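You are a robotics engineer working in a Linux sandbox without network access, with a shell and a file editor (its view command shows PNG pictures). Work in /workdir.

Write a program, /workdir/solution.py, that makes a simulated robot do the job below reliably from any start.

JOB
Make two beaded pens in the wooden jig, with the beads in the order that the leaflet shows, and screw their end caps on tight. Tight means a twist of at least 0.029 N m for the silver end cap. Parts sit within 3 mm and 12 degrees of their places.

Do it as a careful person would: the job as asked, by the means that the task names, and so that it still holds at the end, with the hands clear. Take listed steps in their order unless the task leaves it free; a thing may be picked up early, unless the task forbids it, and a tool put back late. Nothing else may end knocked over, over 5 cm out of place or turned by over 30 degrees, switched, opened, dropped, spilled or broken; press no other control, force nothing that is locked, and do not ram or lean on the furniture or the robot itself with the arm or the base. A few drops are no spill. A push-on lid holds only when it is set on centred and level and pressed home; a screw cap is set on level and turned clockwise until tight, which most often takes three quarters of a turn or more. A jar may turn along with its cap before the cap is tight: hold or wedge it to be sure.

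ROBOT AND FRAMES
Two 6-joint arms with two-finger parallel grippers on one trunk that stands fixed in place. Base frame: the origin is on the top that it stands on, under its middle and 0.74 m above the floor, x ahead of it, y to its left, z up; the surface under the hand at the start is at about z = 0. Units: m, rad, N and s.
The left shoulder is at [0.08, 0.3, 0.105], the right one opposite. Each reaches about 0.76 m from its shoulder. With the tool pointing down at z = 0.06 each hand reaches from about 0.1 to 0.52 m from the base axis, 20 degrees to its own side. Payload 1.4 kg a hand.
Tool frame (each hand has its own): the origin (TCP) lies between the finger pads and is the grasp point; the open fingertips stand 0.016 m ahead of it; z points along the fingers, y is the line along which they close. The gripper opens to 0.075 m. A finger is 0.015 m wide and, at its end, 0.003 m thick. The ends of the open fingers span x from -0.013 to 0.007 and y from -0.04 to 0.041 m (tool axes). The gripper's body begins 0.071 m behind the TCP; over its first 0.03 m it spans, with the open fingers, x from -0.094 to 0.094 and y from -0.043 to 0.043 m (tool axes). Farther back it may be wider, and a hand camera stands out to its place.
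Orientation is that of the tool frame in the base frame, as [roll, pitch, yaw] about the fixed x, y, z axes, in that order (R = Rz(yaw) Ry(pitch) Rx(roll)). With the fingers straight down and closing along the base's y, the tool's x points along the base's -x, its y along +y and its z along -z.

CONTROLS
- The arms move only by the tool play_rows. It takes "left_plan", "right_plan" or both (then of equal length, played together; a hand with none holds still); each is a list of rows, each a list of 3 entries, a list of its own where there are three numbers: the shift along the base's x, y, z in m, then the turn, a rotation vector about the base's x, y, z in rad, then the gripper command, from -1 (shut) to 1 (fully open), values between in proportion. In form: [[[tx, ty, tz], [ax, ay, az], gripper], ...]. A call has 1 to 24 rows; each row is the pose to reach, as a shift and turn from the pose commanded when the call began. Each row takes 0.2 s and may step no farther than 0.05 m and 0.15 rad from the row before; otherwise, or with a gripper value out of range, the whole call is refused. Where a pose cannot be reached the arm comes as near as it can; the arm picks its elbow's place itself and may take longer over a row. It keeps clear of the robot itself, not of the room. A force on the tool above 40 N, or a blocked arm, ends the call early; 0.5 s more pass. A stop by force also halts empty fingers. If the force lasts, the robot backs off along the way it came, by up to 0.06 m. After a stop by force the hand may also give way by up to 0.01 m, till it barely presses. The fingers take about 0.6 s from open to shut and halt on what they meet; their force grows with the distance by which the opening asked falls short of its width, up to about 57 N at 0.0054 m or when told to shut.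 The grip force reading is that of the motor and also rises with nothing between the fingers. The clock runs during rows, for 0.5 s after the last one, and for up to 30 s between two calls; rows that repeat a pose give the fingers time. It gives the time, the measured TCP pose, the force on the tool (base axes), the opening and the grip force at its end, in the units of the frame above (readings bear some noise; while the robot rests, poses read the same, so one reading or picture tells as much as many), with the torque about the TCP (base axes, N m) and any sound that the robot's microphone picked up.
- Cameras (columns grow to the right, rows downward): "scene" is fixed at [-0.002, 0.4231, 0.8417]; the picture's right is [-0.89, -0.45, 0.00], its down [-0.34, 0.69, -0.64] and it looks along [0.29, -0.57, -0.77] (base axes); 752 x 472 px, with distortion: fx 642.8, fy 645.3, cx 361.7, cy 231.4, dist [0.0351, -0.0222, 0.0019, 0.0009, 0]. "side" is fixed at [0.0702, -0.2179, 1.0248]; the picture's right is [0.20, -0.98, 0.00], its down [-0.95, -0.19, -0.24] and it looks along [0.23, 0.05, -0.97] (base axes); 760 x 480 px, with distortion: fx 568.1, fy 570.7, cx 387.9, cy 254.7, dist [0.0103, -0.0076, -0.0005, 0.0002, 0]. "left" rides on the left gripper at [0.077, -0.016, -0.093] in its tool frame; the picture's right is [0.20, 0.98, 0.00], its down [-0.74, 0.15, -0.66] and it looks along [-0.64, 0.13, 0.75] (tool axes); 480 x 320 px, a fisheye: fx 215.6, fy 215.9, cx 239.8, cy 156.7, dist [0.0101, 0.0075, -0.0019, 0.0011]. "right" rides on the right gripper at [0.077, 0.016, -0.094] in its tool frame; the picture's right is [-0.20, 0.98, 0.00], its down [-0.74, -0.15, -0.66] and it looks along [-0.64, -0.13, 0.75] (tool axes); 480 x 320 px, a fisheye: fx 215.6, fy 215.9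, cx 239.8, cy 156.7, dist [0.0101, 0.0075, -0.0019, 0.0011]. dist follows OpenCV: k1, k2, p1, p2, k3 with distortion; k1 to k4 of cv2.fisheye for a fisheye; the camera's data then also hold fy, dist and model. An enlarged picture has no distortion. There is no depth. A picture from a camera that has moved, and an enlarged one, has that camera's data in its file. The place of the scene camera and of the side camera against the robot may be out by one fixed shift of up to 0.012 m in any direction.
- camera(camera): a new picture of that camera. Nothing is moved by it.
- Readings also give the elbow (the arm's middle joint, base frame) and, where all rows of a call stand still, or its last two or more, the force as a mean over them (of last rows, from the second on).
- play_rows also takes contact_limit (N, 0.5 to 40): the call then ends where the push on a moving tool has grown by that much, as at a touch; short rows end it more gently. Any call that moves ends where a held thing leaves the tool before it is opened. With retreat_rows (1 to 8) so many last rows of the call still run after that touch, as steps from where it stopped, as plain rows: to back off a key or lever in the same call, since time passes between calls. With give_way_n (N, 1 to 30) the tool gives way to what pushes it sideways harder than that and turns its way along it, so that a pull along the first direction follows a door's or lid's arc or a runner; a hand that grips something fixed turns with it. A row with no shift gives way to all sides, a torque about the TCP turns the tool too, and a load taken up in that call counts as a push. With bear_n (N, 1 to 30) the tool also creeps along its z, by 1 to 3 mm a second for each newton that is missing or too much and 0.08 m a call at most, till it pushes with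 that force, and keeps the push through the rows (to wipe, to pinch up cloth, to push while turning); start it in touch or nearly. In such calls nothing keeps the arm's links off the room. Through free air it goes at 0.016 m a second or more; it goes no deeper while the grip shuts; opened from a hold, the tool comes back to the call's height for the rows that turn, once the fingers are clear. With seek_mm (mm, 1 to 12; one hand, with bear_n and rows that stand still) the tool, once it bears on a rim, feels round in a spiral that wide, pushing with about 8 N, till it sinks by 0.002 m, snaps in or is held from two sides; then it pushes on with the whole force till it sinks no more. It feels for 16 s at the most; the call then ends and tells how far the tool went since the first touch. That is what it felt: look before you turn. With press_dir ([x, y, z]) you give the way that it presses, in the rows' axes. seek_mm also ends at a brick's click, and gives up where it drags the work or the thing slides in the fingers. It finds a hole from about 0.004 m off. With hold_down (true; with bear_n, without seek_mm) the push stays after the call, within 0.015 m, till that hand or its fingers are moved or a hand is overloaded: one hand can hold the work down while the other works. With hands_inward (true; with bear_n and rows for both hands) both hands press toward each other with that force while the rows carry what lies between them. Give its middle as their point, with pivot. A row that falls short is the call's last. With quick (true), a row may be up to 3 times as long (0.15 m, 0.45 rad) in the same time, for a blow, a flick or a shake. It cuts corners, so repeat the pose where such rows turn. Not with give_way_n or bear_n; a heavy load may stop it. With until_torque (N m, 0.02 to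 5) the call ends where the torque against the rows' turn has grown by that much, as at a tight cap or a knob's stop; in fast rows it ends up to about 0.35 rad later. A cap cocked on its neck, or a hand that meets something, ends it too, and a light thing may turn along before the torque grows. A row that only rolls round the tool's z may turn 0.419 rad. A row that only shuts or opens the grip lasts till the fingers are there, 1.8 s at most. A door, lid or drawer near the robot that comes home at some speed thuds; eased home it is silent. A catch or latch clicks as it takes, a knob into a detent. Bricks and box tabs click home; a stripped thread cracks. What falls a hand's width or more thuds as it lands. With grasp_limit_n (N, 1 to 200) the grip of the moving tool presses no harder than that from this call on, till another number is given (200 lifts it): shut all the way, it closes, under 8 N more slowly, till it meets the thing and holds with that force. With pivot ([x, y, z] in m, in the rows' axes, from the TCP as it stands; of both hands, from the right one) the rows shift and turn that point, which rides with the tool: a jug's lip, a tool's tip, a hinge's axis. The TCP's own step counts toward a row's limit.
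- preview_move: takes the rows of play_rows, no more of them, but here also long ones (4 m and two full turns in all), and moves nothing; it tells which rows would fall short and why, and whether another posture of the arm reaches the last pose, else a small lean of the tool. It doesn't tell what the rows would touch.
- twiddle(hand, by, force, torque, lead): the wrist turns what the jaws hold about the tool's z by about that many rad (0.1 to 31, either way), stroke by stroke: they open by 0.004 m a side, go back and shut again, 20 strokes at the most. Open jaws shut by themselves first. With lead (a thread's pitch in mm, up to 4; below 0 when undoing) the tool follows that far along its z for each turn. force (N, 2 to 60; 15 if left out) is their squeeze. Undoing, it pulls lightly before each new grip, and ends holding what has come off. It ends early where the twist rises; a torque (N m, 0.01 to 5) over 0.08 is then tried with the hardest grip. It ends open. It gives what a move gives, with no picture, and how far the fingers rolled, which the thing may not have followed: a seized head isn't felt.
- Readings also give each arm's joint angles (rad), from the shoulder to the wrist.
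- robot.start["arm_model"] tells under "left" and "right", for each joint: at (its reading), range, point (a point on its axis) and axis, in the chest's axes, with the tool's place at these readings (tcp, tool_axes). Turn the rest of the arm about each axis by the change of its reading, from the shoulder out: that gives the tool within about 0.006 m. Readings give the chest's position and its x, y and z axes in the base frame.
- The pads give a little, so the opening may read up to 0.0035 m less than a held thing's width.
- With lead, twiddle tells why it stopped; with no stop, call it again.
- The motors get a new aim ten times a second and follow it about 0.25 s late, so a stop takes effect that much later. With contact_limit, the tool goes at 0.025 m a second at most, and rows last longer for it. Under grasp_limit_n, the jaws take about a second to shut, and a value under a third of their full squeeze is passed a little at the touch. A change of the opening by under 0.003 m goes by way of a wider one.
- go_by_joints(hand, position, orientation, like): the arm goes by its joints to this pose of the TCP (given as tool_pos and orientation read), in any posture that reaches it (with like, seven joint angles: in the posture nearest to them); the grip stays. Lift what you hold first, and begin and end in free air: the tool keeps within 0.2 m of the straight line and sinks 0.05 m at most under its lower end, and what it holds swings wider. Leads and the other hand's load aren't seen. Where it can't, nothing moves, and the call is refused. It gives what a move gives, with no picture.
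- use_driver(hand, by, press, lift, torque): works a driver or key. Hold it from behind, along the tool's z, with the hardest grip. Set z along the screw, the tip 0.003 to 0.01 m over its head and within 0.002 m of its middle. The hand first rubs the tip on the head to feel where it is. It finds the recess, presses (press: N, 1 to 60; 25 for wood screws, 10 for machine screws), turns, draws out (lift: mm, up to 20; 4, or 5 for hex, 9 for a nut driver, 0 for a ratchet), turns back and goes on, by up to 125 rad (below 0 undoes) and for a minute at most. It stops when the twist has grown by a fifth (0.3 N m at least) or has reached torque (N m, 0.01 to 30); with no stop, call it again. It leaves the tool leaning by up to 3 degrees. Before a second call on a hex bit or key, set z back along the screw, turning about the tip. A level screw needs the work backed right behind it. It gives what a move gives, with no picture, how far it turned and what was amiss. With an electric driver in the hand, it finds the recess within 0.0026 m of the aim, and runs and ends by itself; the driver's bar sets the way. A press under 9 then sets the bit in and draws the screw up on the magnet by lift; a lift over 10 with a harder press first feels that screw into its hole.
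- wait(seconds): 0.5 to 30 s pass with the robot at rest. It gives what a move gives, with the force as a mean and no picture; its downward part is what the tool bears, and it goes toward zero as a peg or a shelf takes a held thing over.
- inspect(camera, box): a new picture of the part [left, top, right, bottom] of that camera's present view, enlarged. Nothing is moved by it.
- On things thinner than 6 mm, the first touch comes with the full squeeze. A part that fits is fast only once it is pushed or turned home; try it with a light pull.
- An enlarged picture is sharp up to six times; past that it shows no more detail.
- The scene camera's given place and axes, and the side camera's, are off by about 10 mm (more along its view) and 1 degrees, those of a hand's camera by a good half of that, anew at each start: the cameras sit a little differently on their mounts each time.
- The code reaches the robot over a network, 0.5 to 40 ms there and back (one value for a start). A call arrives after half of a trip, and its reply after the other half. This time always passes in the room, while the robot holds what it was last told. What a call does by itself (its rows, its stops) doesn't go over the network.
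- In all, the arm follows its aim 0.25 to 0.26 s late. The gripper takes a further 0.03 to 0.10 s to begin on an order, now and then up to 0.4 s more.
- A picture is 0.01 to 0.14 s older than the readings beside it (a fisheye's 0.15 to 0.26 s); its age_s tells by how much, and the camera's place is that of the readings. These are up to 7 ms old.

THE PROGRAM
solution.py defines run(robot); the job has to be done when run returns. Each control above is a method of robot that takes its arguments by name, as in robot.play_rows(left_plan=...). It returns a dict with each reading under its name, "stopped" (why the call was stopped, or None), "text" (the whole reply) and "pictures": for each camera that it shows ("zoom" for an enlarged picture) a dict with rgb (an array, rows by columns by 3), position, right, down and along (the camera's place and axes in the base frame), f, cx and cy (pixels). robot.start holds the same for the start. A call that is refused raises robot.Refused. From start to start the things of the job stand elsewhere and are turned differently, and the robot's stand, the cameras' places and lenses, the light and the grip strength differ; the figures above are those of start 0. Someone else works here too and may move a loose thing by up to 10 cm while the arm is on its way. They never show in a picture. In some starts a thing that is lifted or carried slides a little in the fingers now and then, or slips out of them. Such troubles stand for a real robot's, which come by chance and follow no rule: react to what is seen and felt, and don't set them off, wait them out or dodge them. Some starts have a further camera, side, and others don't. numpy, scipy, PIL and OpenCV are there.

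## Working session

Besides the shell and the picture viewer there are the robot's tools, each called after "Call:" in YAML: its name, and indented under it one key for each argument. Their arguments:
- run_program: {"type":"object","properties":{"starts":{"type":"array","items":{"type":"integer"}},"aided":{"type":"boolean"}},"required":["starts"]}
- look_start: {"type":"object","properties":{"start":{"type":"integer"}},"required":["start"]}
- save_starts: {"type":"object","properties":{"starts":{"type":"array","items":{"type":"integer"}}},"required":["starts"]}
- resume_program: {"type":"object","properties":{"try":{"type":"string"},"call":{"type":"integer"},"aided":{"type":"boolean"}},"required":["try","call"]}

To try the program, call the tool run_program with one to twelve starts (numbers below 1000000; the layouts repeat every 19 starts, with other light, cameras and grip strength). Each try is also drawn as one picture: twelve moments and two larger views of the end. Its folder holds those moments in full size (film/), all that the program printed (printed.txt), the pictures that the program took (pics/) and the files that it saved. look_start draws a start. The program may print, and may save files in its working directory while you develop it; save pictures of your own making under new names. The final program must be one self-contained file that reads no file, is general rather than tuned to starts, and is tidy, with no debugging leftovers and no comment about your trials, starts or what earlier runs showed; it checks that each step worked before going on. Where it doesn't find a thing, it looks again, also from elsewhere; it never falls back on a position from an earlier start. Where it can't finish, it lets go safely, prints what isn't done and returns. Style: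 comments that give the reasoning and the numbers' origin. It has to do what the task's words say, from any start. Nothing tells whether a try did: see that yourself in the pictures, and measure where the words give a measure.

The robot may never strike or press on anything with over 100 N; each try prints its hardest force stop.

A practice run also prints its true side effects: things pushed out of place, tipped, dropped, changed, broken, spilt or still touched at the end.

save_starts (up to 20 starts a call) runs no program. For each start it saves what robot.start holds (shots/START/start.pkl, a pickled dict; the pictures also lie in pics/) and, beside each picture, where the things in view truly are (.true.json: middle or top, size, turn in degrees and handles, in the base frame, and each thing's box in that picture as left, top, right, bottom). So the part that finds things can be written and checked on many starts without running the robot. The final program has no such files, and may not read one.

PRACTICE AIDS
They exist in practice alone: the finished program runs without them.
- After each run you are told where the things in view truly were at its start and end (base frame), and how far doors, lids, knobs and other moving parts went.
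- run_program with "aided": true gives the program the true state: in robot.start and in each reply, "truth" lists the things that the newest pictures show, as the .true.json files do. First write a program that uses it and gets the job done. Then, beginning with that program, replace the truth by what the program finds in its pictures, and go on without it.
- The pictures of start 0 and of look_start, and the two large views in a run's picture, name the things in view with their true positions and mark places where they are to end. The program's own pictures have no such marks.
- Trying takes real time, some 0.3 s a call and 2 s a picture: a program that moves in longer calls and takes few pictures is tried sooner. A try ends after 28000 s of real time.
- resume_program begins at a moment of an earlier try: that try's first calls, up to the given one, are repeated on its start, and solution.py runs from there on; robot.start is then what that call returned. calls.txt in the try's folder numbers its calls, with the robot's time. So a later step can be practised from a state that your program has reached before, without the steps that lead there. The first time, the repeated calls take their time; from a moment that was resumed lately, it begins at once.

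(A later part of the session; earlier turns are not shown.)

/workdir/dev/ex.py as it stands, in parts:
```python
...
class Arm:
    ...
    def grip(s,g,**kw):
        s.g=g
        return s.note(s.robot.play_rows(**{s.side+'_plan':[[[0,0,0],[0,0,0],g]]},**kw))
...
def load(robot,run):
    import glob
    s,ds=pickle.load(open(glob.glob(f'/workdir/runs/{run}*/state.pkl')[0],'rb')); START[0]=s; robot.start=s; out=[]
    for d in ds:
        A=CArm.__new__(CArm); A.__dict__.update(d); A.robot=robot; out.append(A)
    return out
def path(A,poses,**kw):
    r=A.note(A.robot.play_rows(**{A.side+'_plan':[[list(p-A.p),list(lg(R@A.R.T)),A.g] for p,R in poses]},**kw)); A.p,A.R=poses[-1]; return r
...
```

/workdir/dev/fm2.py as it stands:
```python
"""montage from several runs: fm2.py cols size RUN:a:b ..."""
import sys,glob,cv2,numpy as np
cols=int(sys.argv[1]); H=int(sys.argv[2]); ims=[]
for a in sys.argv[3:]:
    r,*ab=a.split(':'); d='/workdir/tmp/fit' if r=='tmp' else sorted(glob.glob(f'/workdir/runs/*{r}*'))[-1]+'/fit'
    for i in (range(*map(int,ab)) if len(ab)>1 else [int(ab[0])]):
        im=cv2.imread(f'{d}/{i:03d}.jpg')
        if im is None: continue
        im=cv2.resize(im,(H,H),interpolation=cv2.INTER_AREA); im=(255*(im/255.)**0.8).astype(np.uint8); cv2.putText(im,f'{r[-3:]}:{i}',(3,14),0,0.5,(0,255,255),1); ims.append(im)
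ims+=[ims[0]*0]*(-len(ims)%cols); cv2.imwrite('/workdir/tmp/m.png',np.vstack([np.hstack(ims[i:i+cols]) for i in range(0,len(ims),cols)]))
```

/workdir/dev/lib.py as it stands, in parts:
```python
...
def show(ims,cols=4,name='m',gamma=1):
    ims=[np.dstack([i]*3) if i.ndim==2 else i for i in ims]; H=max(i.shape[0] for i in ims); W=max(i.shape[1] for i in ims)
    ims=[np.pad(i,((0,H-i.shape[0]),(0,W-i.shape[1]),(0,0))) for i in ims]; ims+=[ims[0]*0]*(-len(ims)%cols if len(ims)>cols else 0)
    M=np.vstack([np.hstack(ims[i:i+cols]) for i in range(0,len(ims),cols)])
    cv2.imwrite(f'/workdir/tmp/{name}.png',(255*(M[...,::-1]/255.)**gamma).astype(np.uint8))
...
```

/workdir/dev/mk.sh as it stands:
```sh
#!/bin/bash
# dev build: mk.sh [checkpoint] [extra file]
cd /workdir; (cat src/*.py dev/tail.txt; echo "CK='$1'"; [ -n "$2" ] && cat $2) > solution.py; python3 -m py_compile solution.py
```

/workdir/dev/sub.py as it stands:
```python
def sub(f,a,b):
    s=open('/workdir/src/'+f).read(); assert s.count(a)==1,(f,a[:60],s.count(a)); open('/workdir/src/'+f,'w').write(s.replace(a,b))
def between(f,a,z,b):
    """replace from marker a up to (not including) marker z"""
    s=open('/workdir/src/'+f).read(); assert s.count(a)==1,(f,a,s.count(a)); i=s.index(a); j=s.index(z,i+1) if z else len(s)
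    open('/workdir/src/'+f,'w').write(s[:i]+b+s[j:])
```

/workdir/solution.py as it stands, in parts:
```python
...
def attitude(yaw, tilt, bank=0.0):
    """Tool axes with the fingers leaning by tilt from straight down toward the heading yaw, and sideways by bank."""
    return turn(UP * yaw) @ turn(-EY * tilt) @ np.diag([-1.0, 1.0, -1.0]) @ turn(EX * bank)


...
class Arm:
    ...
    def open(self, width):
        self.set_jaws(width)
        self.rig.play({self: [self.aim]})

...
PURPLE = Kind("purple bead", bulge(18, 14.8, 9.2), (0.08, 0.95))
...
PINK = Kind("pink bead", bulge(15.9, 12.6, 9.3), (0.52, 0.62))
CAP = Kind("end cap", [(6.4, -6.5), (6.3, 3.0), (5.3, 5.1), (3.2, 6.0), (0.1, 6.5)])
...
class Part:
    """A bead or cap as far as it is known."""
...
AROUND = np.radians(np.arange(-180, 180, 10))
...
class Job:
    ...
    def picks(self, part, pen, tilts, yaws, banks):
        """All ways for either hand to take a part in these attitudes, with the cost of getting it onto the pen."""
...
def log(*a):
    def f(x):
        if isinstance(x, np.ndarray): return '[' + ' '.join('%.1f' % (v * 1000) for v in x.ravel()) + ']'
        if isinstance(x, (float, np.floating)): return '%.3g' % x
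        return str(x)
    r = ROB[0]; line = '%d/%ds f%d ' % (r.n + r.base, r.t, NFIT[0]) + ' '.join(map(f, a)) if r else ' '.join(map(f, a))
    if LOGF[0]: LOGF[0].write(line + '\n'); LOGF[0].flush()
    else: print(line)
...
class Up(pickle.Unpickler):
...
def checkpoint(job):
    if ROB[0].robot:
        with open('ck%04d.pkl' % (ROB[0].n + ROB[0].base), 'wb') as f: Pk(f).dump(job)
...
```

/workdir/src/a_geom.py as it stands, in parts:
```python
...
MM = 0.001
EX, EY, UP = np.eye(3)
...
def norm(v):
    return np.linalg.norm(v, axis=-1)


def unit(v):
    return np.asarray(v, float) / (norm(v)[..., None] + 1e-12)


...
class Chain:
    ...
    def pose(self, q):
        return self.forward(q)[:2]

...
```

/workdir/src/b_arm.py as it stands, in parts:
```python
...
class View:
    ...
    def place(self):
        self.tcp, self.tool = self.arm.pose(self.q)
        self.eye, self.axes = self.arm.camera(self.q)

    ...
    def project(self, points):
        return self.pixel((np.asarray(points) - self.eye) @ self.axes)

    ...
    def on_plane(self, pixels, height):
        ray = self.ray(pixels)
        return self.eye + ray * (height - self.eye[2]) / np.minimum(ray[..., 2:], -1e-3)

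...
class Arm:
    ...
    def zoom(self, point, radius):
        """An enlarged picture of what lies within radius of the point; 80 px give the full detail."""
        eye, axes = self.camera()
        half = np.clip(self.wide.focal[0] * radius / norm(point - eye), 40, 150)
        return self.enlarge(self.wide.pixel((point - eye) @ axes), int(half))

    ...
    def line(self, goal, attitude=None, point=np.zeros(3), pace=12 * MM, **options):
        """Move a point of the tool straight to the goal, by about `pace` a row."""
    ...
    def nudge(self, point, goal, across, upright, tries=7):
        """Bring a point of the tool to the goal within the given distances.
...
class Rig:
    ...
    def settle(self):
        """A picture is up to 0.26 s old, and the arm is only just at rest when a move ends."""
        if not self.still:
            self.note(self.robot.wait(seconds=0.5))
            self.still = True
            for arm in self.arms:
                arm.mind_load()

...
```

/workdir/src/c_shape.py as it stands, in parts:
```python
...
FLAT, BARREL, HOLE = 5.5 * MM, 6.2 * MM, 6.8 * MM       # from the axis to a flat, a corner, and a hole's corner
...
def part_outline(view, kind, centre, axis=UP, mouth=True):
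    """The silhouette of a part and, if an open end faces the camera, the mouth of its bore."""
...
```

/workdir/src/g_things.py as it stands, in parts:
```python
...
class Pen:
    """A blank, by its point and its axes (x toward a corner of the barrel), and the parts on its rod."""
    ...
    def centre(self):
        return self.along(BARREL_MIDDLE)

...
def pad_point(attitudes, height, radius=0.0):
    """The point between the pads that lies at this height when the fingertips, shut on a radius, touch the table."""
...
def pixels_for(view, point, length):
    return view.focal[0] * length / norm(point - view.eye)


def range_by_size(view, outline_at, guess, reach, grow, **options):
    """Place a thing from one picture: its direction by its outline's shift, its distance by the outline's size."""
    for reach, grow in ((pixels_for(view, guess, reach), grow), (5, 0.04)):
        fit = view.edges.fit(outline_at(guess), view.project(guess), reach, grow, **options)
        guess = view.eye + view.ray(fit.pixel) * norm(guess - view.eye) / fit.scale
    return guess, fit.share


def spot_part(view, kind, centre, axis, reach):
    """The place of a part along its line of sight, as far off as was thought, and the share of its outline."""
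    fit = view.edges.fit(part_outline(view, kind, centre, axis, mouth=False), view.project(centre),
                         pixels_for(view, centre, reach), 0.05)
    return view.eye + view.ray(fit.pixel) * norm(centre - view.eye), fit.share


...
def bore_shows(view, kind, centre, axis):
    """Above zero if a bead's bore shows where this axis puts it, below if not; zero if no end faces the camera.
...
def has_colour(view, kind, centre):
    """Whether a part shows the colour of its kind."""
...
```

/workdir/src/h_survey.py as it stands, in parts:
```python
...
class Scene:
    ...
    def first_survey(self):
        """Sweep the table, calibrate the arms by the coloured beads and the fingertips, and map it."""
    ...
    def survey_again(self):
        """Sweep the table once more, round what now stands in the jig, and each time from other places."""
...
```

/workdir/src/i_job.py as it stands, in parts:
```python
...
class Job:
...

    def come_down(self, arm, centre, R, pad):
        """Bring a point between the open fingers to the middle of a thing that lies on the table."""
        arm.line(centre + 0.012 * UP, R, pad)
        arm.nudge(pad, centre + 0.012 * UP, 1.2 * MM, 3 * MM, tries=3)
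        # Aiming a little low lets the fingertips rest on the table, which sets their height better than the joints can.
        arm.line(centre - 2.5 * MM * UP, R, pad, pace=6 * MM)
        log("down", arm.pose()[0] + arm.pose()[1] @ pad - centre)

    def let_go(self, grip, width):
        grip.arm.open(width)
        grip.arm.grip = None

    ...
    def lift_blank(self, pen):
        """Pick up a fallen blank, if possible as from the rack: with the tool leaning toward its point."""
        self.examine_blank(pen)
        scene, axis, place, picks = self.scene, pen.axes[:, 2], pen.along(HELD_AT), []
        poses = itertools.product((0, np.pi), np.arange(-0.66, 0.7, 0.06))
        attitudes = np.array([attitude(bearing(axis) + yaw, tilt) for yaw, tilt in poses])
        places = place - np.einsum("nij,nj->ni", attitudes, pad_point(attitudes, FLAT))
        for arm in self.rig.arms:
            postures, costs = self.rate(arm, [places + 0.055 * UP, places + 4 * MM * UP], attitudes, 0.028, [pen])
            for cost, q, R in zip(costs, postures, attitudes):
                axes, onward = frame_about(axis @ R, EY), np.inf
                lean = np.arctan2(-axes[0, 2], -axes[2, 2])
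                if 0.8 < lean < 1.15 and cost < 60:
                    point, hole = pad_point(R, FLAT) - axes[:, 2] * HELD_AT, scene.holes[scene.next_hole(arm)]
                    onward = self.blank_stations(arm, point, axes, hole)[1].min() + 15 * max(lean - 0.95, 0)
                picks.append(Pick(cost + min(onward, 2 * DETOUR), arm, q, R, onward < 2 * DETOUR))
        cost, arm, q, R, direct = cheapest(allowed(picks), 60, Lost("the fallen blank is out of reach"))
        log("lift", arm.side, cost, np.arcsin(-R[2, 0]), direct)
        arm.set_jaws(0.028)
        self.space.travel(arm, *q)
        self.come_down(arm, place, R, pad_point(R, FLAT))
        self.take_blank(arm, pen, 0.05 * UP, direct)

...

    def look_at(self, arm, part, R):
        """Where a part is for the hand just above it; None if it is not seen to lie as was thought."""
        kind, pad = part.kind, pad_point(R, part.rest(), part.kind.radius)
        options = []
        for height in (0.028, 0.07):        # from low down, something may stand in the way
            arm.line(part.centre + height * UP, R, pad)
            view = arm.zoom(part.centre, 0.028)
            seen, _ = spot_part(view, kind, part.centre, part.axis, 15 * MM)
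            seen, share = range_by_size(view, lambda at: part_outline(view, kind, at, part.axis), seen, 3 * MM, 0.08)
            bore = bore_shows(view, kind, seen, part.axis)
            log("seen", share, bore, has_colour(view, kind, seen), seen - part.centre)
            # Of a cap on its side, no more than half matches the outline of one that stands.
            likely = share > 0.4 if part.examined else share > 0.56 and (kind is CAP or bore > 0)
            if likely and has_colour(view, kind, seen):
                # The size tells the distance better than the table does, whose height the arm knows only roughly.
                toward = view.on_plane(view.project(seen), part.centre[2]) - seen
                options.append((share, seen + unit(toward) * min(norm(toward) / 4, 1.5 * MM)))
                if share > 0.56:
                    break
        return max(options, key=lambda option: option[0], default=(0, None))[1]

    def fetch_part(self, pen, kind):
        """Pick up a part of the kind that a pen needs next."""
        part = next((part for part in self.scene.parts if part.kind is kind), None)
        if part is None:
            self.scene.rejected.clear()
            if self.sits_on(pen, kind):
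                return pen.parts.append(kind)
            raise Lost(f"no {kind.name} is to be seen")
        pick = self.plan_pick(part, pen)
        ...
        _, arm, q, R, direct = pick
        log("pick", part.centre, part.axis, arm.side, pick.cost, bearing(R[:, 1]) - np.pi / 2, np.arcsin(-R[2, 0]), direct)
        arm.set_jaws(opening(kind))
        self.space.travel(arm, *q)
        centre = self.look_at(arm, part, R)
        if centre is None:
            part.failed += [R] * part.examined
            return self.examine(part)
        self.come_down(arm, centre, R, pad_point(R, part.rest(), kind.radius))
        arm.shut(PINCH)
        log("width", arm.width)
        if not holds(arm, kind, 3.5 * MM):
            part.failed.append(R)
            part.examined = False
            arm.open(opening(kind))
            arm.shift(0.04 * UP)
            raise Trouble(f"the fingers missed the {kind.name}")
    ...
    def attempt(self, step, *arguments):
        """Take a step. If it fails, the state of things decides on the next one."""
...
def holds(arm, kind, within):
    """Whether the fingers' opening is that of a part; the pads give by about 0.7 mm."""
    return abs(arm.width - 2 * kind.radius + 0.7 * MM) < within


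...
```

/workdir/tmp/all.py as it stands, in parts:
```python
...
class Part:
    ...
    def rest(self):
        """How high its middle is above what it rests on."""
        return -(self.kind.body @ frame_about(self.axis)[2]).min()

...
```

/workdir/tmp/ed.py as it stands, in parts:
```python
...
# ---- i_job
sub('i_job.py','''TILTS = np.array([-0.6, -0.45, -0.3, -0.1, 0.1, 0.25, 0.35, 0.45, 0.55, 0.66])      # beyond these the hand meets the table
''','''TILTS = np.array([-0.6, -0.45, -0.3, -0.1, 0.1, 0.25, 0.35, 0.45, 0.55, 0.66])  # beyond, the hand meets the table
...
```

```bash
cd /workdir && grep -E "seen|chart" runs/062_start235/log.txt runs/062_start254/log.txt | cut -c1-200; python3 dev/fm2.py 4 300 062_start235:6:8 062_start254:14:18; cat > tmp/t7.py <<'EOF'
import sys; sys.path[:0]=['/workdir/dev']
from sv import *
from solution import *
job=S.Up(open(sorted(glob.glob('/workdir/runs/061_start216/ck*.pkl'))[5],'rb')).load()
for r in (0.62,0.64,0.66,0.68,0.69,0.70,0.71,0.72):
    out=[]
    for kind in (PURPLE,PINK,CAP):
        part=Part(kind,np.r_[0.08+r*np.cos(0.15),0.3-r*np.sin(0.15),kind.height/2])
        ps=job.picks(part, None, (-0.6, -0.3, 0.1, 0.6, 0.66, 0.72), AROUND, np.arange(-4, 5) * 0.17); p=min(ps,key=lambda p:p.cost)
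        out.append('%.1f tilt %.2f bank %.2f'%(p.cost,np.arcsin(-p.attitude[2,0]),p.attitude[2,1]))
    print(r,out)
EOF
python3 tmp/t7.py
```

```text
runs/062_start235/log.txt:63/50s f6 chart pur264,-242 pur680,82 dai416,-244 dai460,-60 yel279,-121 yel304,274 pin437,176 pin226,-44 end422,-200 end196,44 [502.0 122.0 5.0] [512.0 194.0 5.0]
runs/062_start235/log.txt:70/71s f7 seen 0.73 0 True [7.9 -1.8 5.3]
runs/062_start235/log.txt:73/74s f8 seen 0.813 -0.25 True [24.3 -4.9 5.6]
runs/062_start235/log.txt:73/74s f8 RES unseen
runs/062_start254/log.txt:63/49s f6 chart pur264,-242 pur681,81 dai416,-246 dai460,-60 yel304,274 yel280,-120 pin437,175 pin226,-43 end422,-200 end196,44 [502.0 122.0 5.0] [512.0 192.0 5.0]
runs/062_start254/log.txt:70/72s f7 seen 0.721 0.5 True [5.3 -1.3 1.7]
runs/062_start254/log.txt:78/79s f8 RES 0 tilt 0.66 bank -0.386 pad [5.0 0.0 13.0] seen [6.2 -1.3 1.3] [0.9 -0.9 4.2] [0.9 -0.9 4.2] [3.1 -1.5 1.9] w 16.6 inhand [8.3 0.3 12.3] 0.684
runs/062_start254/log.txt:90/100s f9 seen 0.732 0.5 True [-0.3 -1.0 1.6]
runs/062_start254/log.txt:100/109s f10 RES 1 tilt 0.72 bank -0.367 pad [5.0 0.0 12.7] seen [0.6 -0.9 1.2] [0.7 -0.1 3.4] [0.6 -0.2 2.4] [0.6 -1.0 2.0] w 16.6 inhand [8.2 0.3 12.2] 0.715
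runs/062_start254/log.txt:112/130s f11 seen 0.721 0.475 True [2.9 -2.7 2.4]
runs/062_start254/log.txt:118/136s f12 RES 0 tilt 0.72 bank -0.367 pad [5.0 0.0 12.7] seen [4.2 -2.6 1.8] [1.1 -0.1 3.4] [1.1 -0.1 3.4] [1.6 -0.6 1.4] w 16.6 inhand [8.4 0.3 11.7] 0.761
runs/062_start254/log.txt:130/157s f13 seen 0.648 0.5 True [3.2 -1.9 3.1]
runs/062_start254/log.txt:140/165s f14 RES 1 tilt 0.72 bank -0.367 pad [5.0 0.0 12.7] seen [4.6 -1.8 2.6] [1.7 -0.9 2.9] [1.1 -0.7 0.7] [1.1 -0.7 -0.4] w 16.6 inhand [9.0 -0.0 9.7] 0.733
runs/062_start254/log.txt:152/185s f15 seen 0.605 0 True [8.5 2.8 4.1]
runs/062_start254/log.txt:155/188s f16 seen 0.548 -0.25 True [12.1 0.9 4.3]
runs/062_start254/log.txt:155/188s f16 RES unseen
0.62 ['8.6 tilt 0.72 bank 0.13', '8.7 tilt 0.72 bank 0.13', '8.7 tilt 0.72 bank 0.13']
0.64 ['10.3 tilt 0.72 bank -0.37', '10.3 tilt 0.72 bank -0.37', '10.3 tilt 0.72 bank -0.37']
0.66 ['22.5 tilt 0.72 bank -0.47', '23.8 tilt 0.66 bank 0.50', '24.6 tilt -0.30 bank 0.60']
0.68 ['96.6 tilt -0.30 bank 0.60', '96.7 tilt -0.30 bank 0.60', '97.3 tilt -0.30 bank 0.60']
0.69 ['105.2 tilt -0.30 bank 0.60', '104.6 tilt -0.30 bank 0.60', '106.2 tilt -0.30 bank 0.60']
0.7 ['inf tilt -0.60 bank 0.52', 'inf tilt -0.60 bank 0.52', 'inf tilt -0.60 bank 0.52']
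0.71 ['inf tilt -0.60 bank 0.52', 'inf tilt -0.60 bank 0.52', 'inf tilt -0.60 bank 0.52']
0.72 ['inf tilt -0.60 bank 0.52', 'inf tilt -0.60 bank 0.52', 'inf tilt -0.60 bank 0.52'][ WARN:0@0.028] global loadsave.cpp:275 findDecoder imread_('/workdir/runs/062_start254/fit/016.jpg'): can't open/read file: check file path/integrity
[ WARN:0@0.028] global loadsave.cpp:275 findDecoder imread_('/workdir/runs/062_start254/fit/017.jpg'): can't open/read file: check file path/integrity
```

View /workdir/tmp/m.png

```text
The path /workdir/tmp/m.png does not exist. Please provide a valid path.
```

```bash
cd /workdir && python3 dev/fm2.py 4 300 062_start235:6:8 062_start254:14:16; ls -la tmp/m.png
```

```text
-rw-r--r-- 1 agent agent 297946 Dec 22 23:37 tmp/m.png
```

View /workdir/tmp/m.png

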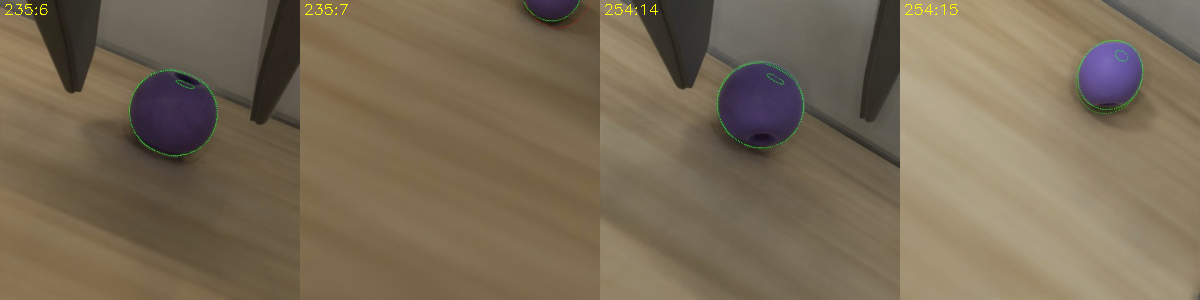

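```bash
cd /workdir && python3 - <<'EOF'
import sys; sys.path.insert(0,'dev')
from sub import *
between('i_job.py','    def look_at(','    def fetch_part(','''    def look_at(self, arm, part, R):
        """Where a part is for the hand just above it; None if it is not seen to lie as was thought.

        The lowest clear view places it best, but from there something may stand in the way, or the bore not show.
        """
        kind, pad = part.kind, pad_point(R, part.rest(), part.kind.radius)
        clear = 0.56        # of a cap on its side, no more than half matches the outline of one that stands
        places, sure = [], part.examined or kind is CAP
        for height in (0.028, 0.05, 0.07):
            arm.line(part.centre + height * UP, R, pad)
            view = arm.zoom(part.centre, 0.028)
            seen, _ = spot_part(view, kind, part.centre, part.axis, 15 * MM)
            seen, share = range_by_size(view, lambda at: part_outline(view, kind, at, part.axis), seen, 3 * MM, 0.08)
            log("seen", share, bore_shows(view, kind, seen, part.axis), has_colour(view, kind, seen), seen - part.centre)
            if share > (0.4 if part.examined else clear) and has_colour(view, kind, seen) \\
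                    and view.holds(view.project(seen), pixels_for(view, seen, kind.radius)):
                # The size tells the distance better than the table does, whose height the arm knows only roughly.
                toward = view.on_plane(view.project(seen), part.centre[2]) - seen
                places.append((min(share, clear), seen + unit(toward) * min(norm(toward) / 4, 1.5 * MM)))
                sure = sure or bore_shows(view, kind, seen, part.axis) > 0
                if sure and share > clear:
                    break
        return max(places, key=lambda place: place[0])[1] if places and sure else None

''')
between('i_job.py','    def come_down(','    def let_go(','''    def come_down(self, arm, centre, R, pad, width):
        """Bring a point between the open fingers to the middle of a thing of this width that lies on the table."""
        arm.line(centre + 0.012 * UP, R, pad)
        arm.nudge(pad, centre + 0.012 * UP, 1.2 * MM, 3 * MM, tries=3)
        # Aiming a little low lets the fingertips rest on the table, which sets their height better than the joints can.
        arm.line(centre - 2.5 * MM * UP, R, pad, pace=6 * MM)
        if abs(R[2, 1]) > 0.1:
            # When the hand leans sideways, the lower finger holds it up till that finger has come in.
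            arm.open(width + 5 * MM)
            arm.line(centre - 2.5 * MM * UP, R, pad)
        log("down", arm.pose()[0] + arm.pose()[1] @ pad - centre)

''')
sub('i_job.py','self.come_down(arm, place, R, pad_point(R, FLAT))','self.come_down(arm, place, R, pad_point(R, FLAT), 2 * BARREL)')
sub('i_job.py','self.come_down(arm, centre, R, pad_point(R, part.rest(), kind.radius))','self.come_down(arm, centre, R, pad_point(R, part.rest(), kind.radius), 2 * kind.radius)')
EOF
cat > tmp/far.py <<'EOF'
def DEV(job):
    sc = job.scene; sc.first_survey(); pen = Pen(sc.holes[0] * [1, 1, 0], 0)
    for trial in range(8):
        checkpoint(job)
        if sc.stale: sc.survey_again()
        sc.parts.sort(key=lambda p: -p.centre[0])
        job.attempt(job.fetch_part, pen, PURPLE)
        arm = next((a for a in job.rig.arms if a.grip), None)
        if arm:
            arm.rig.settle(); guess = arm.grip.place()[0] + UP * PURPLE.height / 2; view = arm.zoom(guess, 0.028)
            seen, _ = spot_part(view, PURPLE, guess, UP, 15 * MM)
            seen, share = range_by_size(view, lambda at: part_outline(view, PURPLE, at, UP), seen, 3 * MM, 0.08)
            log('RES', trial, (seen - arm.pose()[0]) @ arm.pose()[1], (guess - arm.pose()[0]) @ arm.pose()[1], share); break
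EOF
dev/mk.sh "" tmp/far.py
```

```text
(no output)
```

Call:
run_program:
  starts: [216,235,273,292]

```text
start 216: the program ran to its end; ended at 82 s after 84 calls; force stops 0; side effects: pen bead is still touched; picture: runs/063_start216/film.png
truly, at the start (base frame, m): pen blank middle [0.513, 0.19, 0.082], turned -97.0 degrees; purple round bead middle [0.684, 0.076, 0.008], turned 151.0 degrees; black daisy bead middle [0.456, -0.062, 0.009], turned -132.0 degrees; yellow drum bead middle [0.306, 0.272, 0.007], turned -145.0 degrees; pink round bead middle [0.44, 0.173, 0.007], turned -115.0 degrees; pen blank middle [0.501, 0.119, 0.082], turned -97.0 degrees; purple round bead middle [0.264, -0.245, 0.008], turned -8.0 degrees; black daisy bead middle [0.412, -0.245, 0.009], turned 28.0 degrees; yellow drum bead middle [0.277, -0.122, 0.017], turned 33.0 degrees; pink round bead middle [0.227, -0.044, 0.008], turned 93.0 degrees; silver end cap middle [0.197, 0.043, 0.007], turned 153.0 degrees; silver end cap middle [0.419, -0.201, 0.007], turned 141.0 degrees; bearing cover middle [0.415, 0.35, 0.005], turned -87.0 degrees; bearing cover middle [0.415, 0.41, 0.005], turned -93.0 degrees; crank handle middle [0.287, 0.371, 0.009], turned -90.0 degrees; bead board middle [0.355, 0.16, 0.008], turned -90.0 degrees
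truly, at the end (base frame, m): pen blank middle [0.513, 0.19, 0.082], turned -97.0 degrees; purple round bead middle [0.682, 0.075, 0.05], turned 151.0 degrees; black daisy bead middle [0.456, -0.062, 0.009], turned -132.0 degrees; yellow drum bead middle [0.306, 0.272, 0.007], turned -145.0 degrees; pink round bead middle [0.44, 0.173, 0.007], turned -115.0 degrees; pen blank middle [0.501, 0.119, 0.082], turned -97.0 degrees; purple round bead middle [0.264, -0.245, 0.008], turned -8.0 degrees; black daisy bead middle [0.412, -0.245, 0.009], turned 28.0 degrees; yellow drum bead middle [0.277, -0.122, 0.017], turned 33.0 degrees; pink round bead middle [0.227, -0.044, 0.008], turned 93.0 degrees; silver end cap middle [0.197, 0.043, 0.007], turned 153.0 degrees; silver end cap middle [0.419, -0.201, 0.007], turned 141.0 degrees; pen blank rack middle [0.507, 0.155, 0.02], turned -97.0 degrees; bead board middle [0.255, -0.129, 0.008], turned -91.0 degrees; leaflet middle [0.627, -0.177, 0.133], turned -93.0 degrees; catch tray middle [0.53, 0.375, 0.009], turned -90.0 degrees

start 235: the program ran to its end; ended at 79 s after 81 calls; force stops 0; side effects: pen bead is still touched; picture: runs/063_start235/film.png
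truly, at the start (base frame, m): pen blank middle [0.513, 0.19, 0.082], turned -97.0 degrees; purple round bead middle [0.684, 0.076, 0.008], turned 151.0 degrees; black daisy bead middle [0.456, -0.062, 0.009], turned -132.0 degrees; yellow drum bead middle [0.306, 0.272, 0.007], turned -145.0 degrees; pink round bead middle [0.44, 0.173, 0.007], turned -115.0 degrees; pen blank middle [0.501, 0.119, 0.082], turned -97.0 degrees; purple round bead middle [0.264, -0.245, 0.008], turned -8.0 degrees; black daisy bead middle [0.412, -0.245, 0.009], turned 28.0 degrees; yellow drum bead middle [0.277, -0.122, 0.017], turned 33.0 degrees; pink round bead middle [0.227, -0.044, 0.008], turned 93.0 degrees; silver end cap middle [0.197, 0.043, 0.007], turned 153.0 degrees; silver end cap middle [0.419, -0.201, 0.007], turned 141.0 degrees; bearing cover middle [0.415, 0.35, 0.005], turned -87.0 degrees; bearing cover middle [0.415, 0.41, 0.005], turned -93.0 degrees; crank handle middle [0.287, 0.371, 0.009], turned -90.0 degrees; bead board middle [0.355, 0.16, 0.008], turned -90.0 degrees
truly, at the end (base frame, m): pen blank middle [0.513, 0.19, 0.082], turned -97.0 degrees; purple round bead middle [0.674, 0.081, 0.054], turned 152.0 degrees; black daisy bead middle [0.456, -0.062, 0.009], turned -132.0 degrees; yellow drum bead middle [0.306, 0.272, 0.007], turned -145.0 degrees; pink round bead middle [0.44, 0.173, 0.007], turned -115.0 degrees; pen blank middle [0.501, 0.119, 0.082], turned -97.0 degrees; purple round bead middle [0.264, -0.245, 0.008], turned -8.0 degrees; black daisy bead middle [0.412, -0.245, 0.009], turned 28.0 degrees; yellow drum bead middle [0.277, -0.122, 0.017], turned 33.0 degrees; pink round bead middle [0.227, -0.044, 0.008], turned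 93.0 degrees; silver end cap middle [0.197, 0.043, 0.007], turned 153.0 degrees; silver end cap middle [0.419, -0.201, 0.007], turned 141.0 degrees; pen blank rack middle [0.507, 0.155, 0.02], turned -97.0 degrees; bead board middle [0.255, -0.129, 0.008], turned -91.0 degrees; leaflet middle [0.627, -0.177, 0.133], turned -93.0 degrees; catch tray middle [0.53, 0.375, 0.009], turned -90.0 degrees

start 273: the program ran to its end; ended at 114 s after 116 calls; force stops 0; side effects: pen bead is still touched; picture: runs/063_start273/film.png
truly, at the start (base frame, m): pen blank middle [0.513, 0.19, 0.082], turned -97.0 degrees; purple round bead middle [0.684, 0.076, 0.008], turned 151.0 degrees; black daisy bead middle [0.456, -0.062, 0.009], turned -132.0 degrees; yellow drum bead middle [0.306, 0.272, 0.007], turned -145.0 degrees; pink round bead middle [0.44, 0.173, 0.007], turned -115.0 degrees; pen blank middle [0.501, 0.119, 0.082], turned -97.0 degrees; purple round bead middle [0.264, -0.245, 0.008], turned -8.0 degrees; black daisy bead middle [0.412, -0.245, 0.009], turned 28.0 degrees; yellow drum bead middle [0.277, -0.122, 0.017], turned 33.0 degrees; pink round bead middle [0.227, -0.044, 0.008], turned 93.0 degrees; silver end cap middle [0.197, 0.043, 0.007], turned 153.0 degrees; silver end cap middle [0.419, -0.201, 0.007], turned 141.0 degrees; bearing cover middle [0.415, 0.35, 0.005], turned -87.0 degrees; bearing cover middle [0.415, 0.41, 0.005], turned -93.0 degrees; crank handle middle [0.287, 0.371, 0.009], turned -90.0 degrees; bead board middle [0.355, 0.16, 0.008], turned -90.0 degrees
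truly, at the end (base frame, m): pen blank middle [0.511, 0.19, 0.082], turned -97.0 degrees; purple round bead middle [0.681, 0.066, 0.059], turned 145.0 degrees; black daisy bead middle [0.456, -0.062, 0.009], turned -132.0 degrees; yellow drum bead middle [0.306, 0.272, 0.007], turned -145.0 degrees; pink round bead middle [0.44, 0.173, 0.007], turned -115.0 degrees; pen blank middle [0.501, 0.119, 0.082], turned -97.0 degrees; purple round bead middle [0.264, -0.245, 0.008], turned -8.0 degrees; black daisy bead middle [0.412, -0.245, 0.009], turned 28.0 degrees; yellow drum bead middle [0.277, -0.122, 0.017], turned 33.0 degrees; pink round bead middle [0.227, -0.044, 0.008], turned 93.0 degrees; silver end cap middle [0.197, 0.043, 0.007], turned 153.0 degrees; silver end cap middle [0.419, -0.201, 0.007], turned 141.0 degrees; pen blank rack middle [0.507, 0.155, 0.02], turned -97.0 degrees; leaflet middle [0.627, -0.177, 0.133], turned -93.0 degrees; bead board middle [0.255, -0.129, 0.008], turned -91.0 degrees; bead board middle [0.355, 0.16, 0.008], turned -90.0 degrees
Trouble: the fingers missed the purple bead
Trouble: the fingers missed the purple bead

start 292: the program ran to its end; ended at 76 s after 80 calls; force stops 0; side effects: pen bead is still touched; picture: runs/063_start292/film.png
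truly, at the start (base frame, m): pen blank middle [0.513, 0.19, 0.082], turned -97.0 degrees; purple round bead middle [0.684, 0.076, 0.008], turned 151.0 degrees; black daisy bead middle [0.456, -0.062, 0.009], turned -132.0 degrees; yellow drum bead middle [0.306, 0.272, 0.007], turned -145.0 degrees; pink round bead middle [0.44, 0.173, 0.007], turned -115.0 degrees; pen blank middle [0.501, 0.119, 0.082], turned -97.0 degrees; purple round bead middle [0.264, -0.245, 0.008], turned -8.0 degrees; black daisy bead middle [0.412, -0.245, 0.009], turned 28.0 degrees; yellow drum bead middle [0.277, -0.122, 0.017], turned 33.0 degrees; pink round bead middle [0.227, -0.044, 0.008], turned 93.0 degrees; silver end cap middle [0.197, 0.043, 0.007], turned 153.0 degrees; silver end cap middle [0.419, -0.201, 0.007], turned 141.0 degrees; bearing cover middle [0.415, 0.35, 0.005], turned -87.0 degrees; bearing cover middle [0.415, 0.41, 0.005], turned -93.0 degrees; crank handle middle [0.287, 0.371, 0.009], turned -90.0 degrees; bead board middle [0.355, 0.16, 0.008], turned -90.0 degrees
truly, at the end (base frame, m): pen blank middle [0.513, 0.19, 0.082], turned -97.0 degrees; purple round bead middle [0.669, 0.082, 0.039], turned 156.0 degrees; black daisy bead middle [0.456, -0.062, 0.009], turned -132.0 degrees; yellow drum bead middle [0.306, 0.272, 0.007], turned -145.0 degrees; pink round bead middle [0.44, 0.173, 0.007], turned -115.0 degrees; pen blank middle [0.501, 0.119, 0.082], turned -97.0 degrees; purple round bead middle [0.264, -0.245, 0.008], turned -8.0 degrees; black daisy bead middle [0.412, -0.245, 0.009], turned 28.0 degrees; yellow drum bead middle [0.277, -0.122, 0.017], turned 33.0 degrees; pink round bead middle [0.227, -0.044, 0.008], turned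 93.0 degrees; silver end cap middle [0.197, 0.043, 0.007], turned 153.0 degrees; silver end cap middle [0.419, -0.201, 0.007], turned 141.0 degrees; pen blank rack middle [0.507, 0.155, 0.02], turned -97.0 degrees; bead board middle [0.255, -0.129, 0.008], turned -91.0 degrees; leaflet middle [0.627, -0.177, 0.133], turned -93.0 degrees; bead board middle [0.355, 0.16, 0.008], turned -90.0 degrees
```

```bash
cd /workdir && for d in runs/063_*; do echo $d; grep -E "RES|Error|pick|seen|down|width|TROUBLE|examined" $d/log.txt | cut -d' ' -f3- | cut -c1-120 | head -24; done
```

```text
runs/063_start216
pick [682.8 81.7 7.4] [0.0 0.0 1000.0] left 11.2 -0.00429 0.72 False
seen 0.737 0 True [2.2 -2.9 3.9]
seen 0.734 0.5 True [2.1 -2.9 4.1]
down [-0.1 -0.4 1.3]
width 0.0165
RES 0 [8.8 0.1 11.3] [6.4 0.0 12.7] 0.815
runs/063_start235
pick [680.8 83.3 7.4] [0.0 0.0 1000.0] left 11.2 -0.0546 0.72 False
seen 0.722 0 True [6.3 -3.4 3.3]
seen 0.708 0.5 True [6.9 -3.7 2.3]
down [1.8 0.3 1.4]
width 0.0167
RES 0 [7.1 0.1 10.6] [4.5 -0.0 12.3] 0.741
runs/063_start273
pick [681.3 81.8 7.4] [0.0 0.0 1000.0] left 11.2 0.0187 0.66 False
seen 0.673 0.5 True [6.9 0.0 4.4]
down [1.6 -1.0 2.3]
width 0.0124
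TROUBLE the fingers missed the purple bead 
pick [681.3 81.8 7.4] [0.0 0.0 1000.0] left 12.7 -0.353 0.72 False
seen 0.624 0.5 True [2.1 -1.4 5.9]
down [-1.1 -2.4 9.9]
width 0
TROUBLE the fingers missed the purple bead 
pick [681.3 81.8 7.4] [0.0 0.0 1000.0] left 13.5 -1.67 0.6 False
seen 0.689 0 True [1.0 -8.2 5.3]
seen 0.735 0.5 True [1.9 -10.2 4.1]
down [-0.1 -0.3 1.8]
width 0.0161
RES 2 [7.6 -0.2 16.8] [5.8 0.0 15.2] 0.694
runs/063_start292
pick [680.4 82.1 7.4] [0.0 0.0 1000.0] left 11.2 -0.0546 0.72 False
seen 0.743 0.5 True [5.7 -2.7 4.8]
down [0.2 0.0 -0.1]
width 0.0165
RES 0 [6.0 -0.1 11.7] [4.4 -0.0 12.0] 0.678
```

```bash
cd /workdir && ls && ls runs | tail -5 && wc -l src/*.py && cat dev/mk.sh && cat dev/sum.sh && cat dev/clean.py
```

```text
__pycache__
dev
pics
runs
shots
solution.py
src
start0
tmp
062_start254
063_start216
063_start235
063_start273
063_start292
   166 src/a_geom.py
   352 src/b_arm.py
   200 src/c_shape.py
   170 src/d_calib.py
   177 src/e_scene.py
   123 src/f_space.py
   240 src/g_things.py
   168 src/h_survey.py
   188 src/h_y_fit.py
   658 src/i_job.py
  2442 total
#!/bin/bash
# dev build: mk.sh [checkpoint] [extra file]
cd /workdir; (cat src/*.py dev/tail.txt; echo "CK='$1'"; [ -n "$2" ] && cat $2) > solution.py; python3 -m py_compile solution.py
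#!/bin/bash
# summary of a run's logs
for d in /workdir/runs/$1_*; do f=$d/log.txt; echo "$(basename $d): steps $(grep -c STEP $f) put $(grep -c 'STEP put_down' $f) exam $(grep -c examined $f) dips $(grep -c ' dip ' $f) pen $(grep -c ' pen ' $f) astray $(grep -c ASTRAY $f) strokes $(grep ' strokes ' $f | awk '{printf "%s:%s ",$4,$5}') sunk $(grep ' cap ' $f | awk '{if ($4==0 && p) printf "%s@%s ",p,t; p=$NF; t=$4} END {print p"@"t}') | $(grep TROUBLE $f | cut -d' ' -f5- | tr '\n' ';')"; done
"""final build: src without log statements"""
import ast, glob
src = ''.join(open(f).read() for f in sorted(glob.glob('/workdir/src/*.py')))
def is_log(v):
    return isinstance(v, ast.Call) and getattr(v.func, 'id', '') == 'log' or isinstance(v, ast.IfExp) and is_log(v.body)
drop = set()
for n in ast.walk(ast.parse(src)):
    if isinstance(n, ast.Expr) and is_log(n.value): drop |= set(range(n.lineno, n.end_lineno + 1))
out = ''.join(l for i, l in enumerate(src.splitlines(True), 1) if i not in drop)
ast.parse(out); open('/workdir/solution.py', 'w').write(out)
print(len(out.splitlines()), 'lines; longest', max(map(len, out.splitlines())))
```

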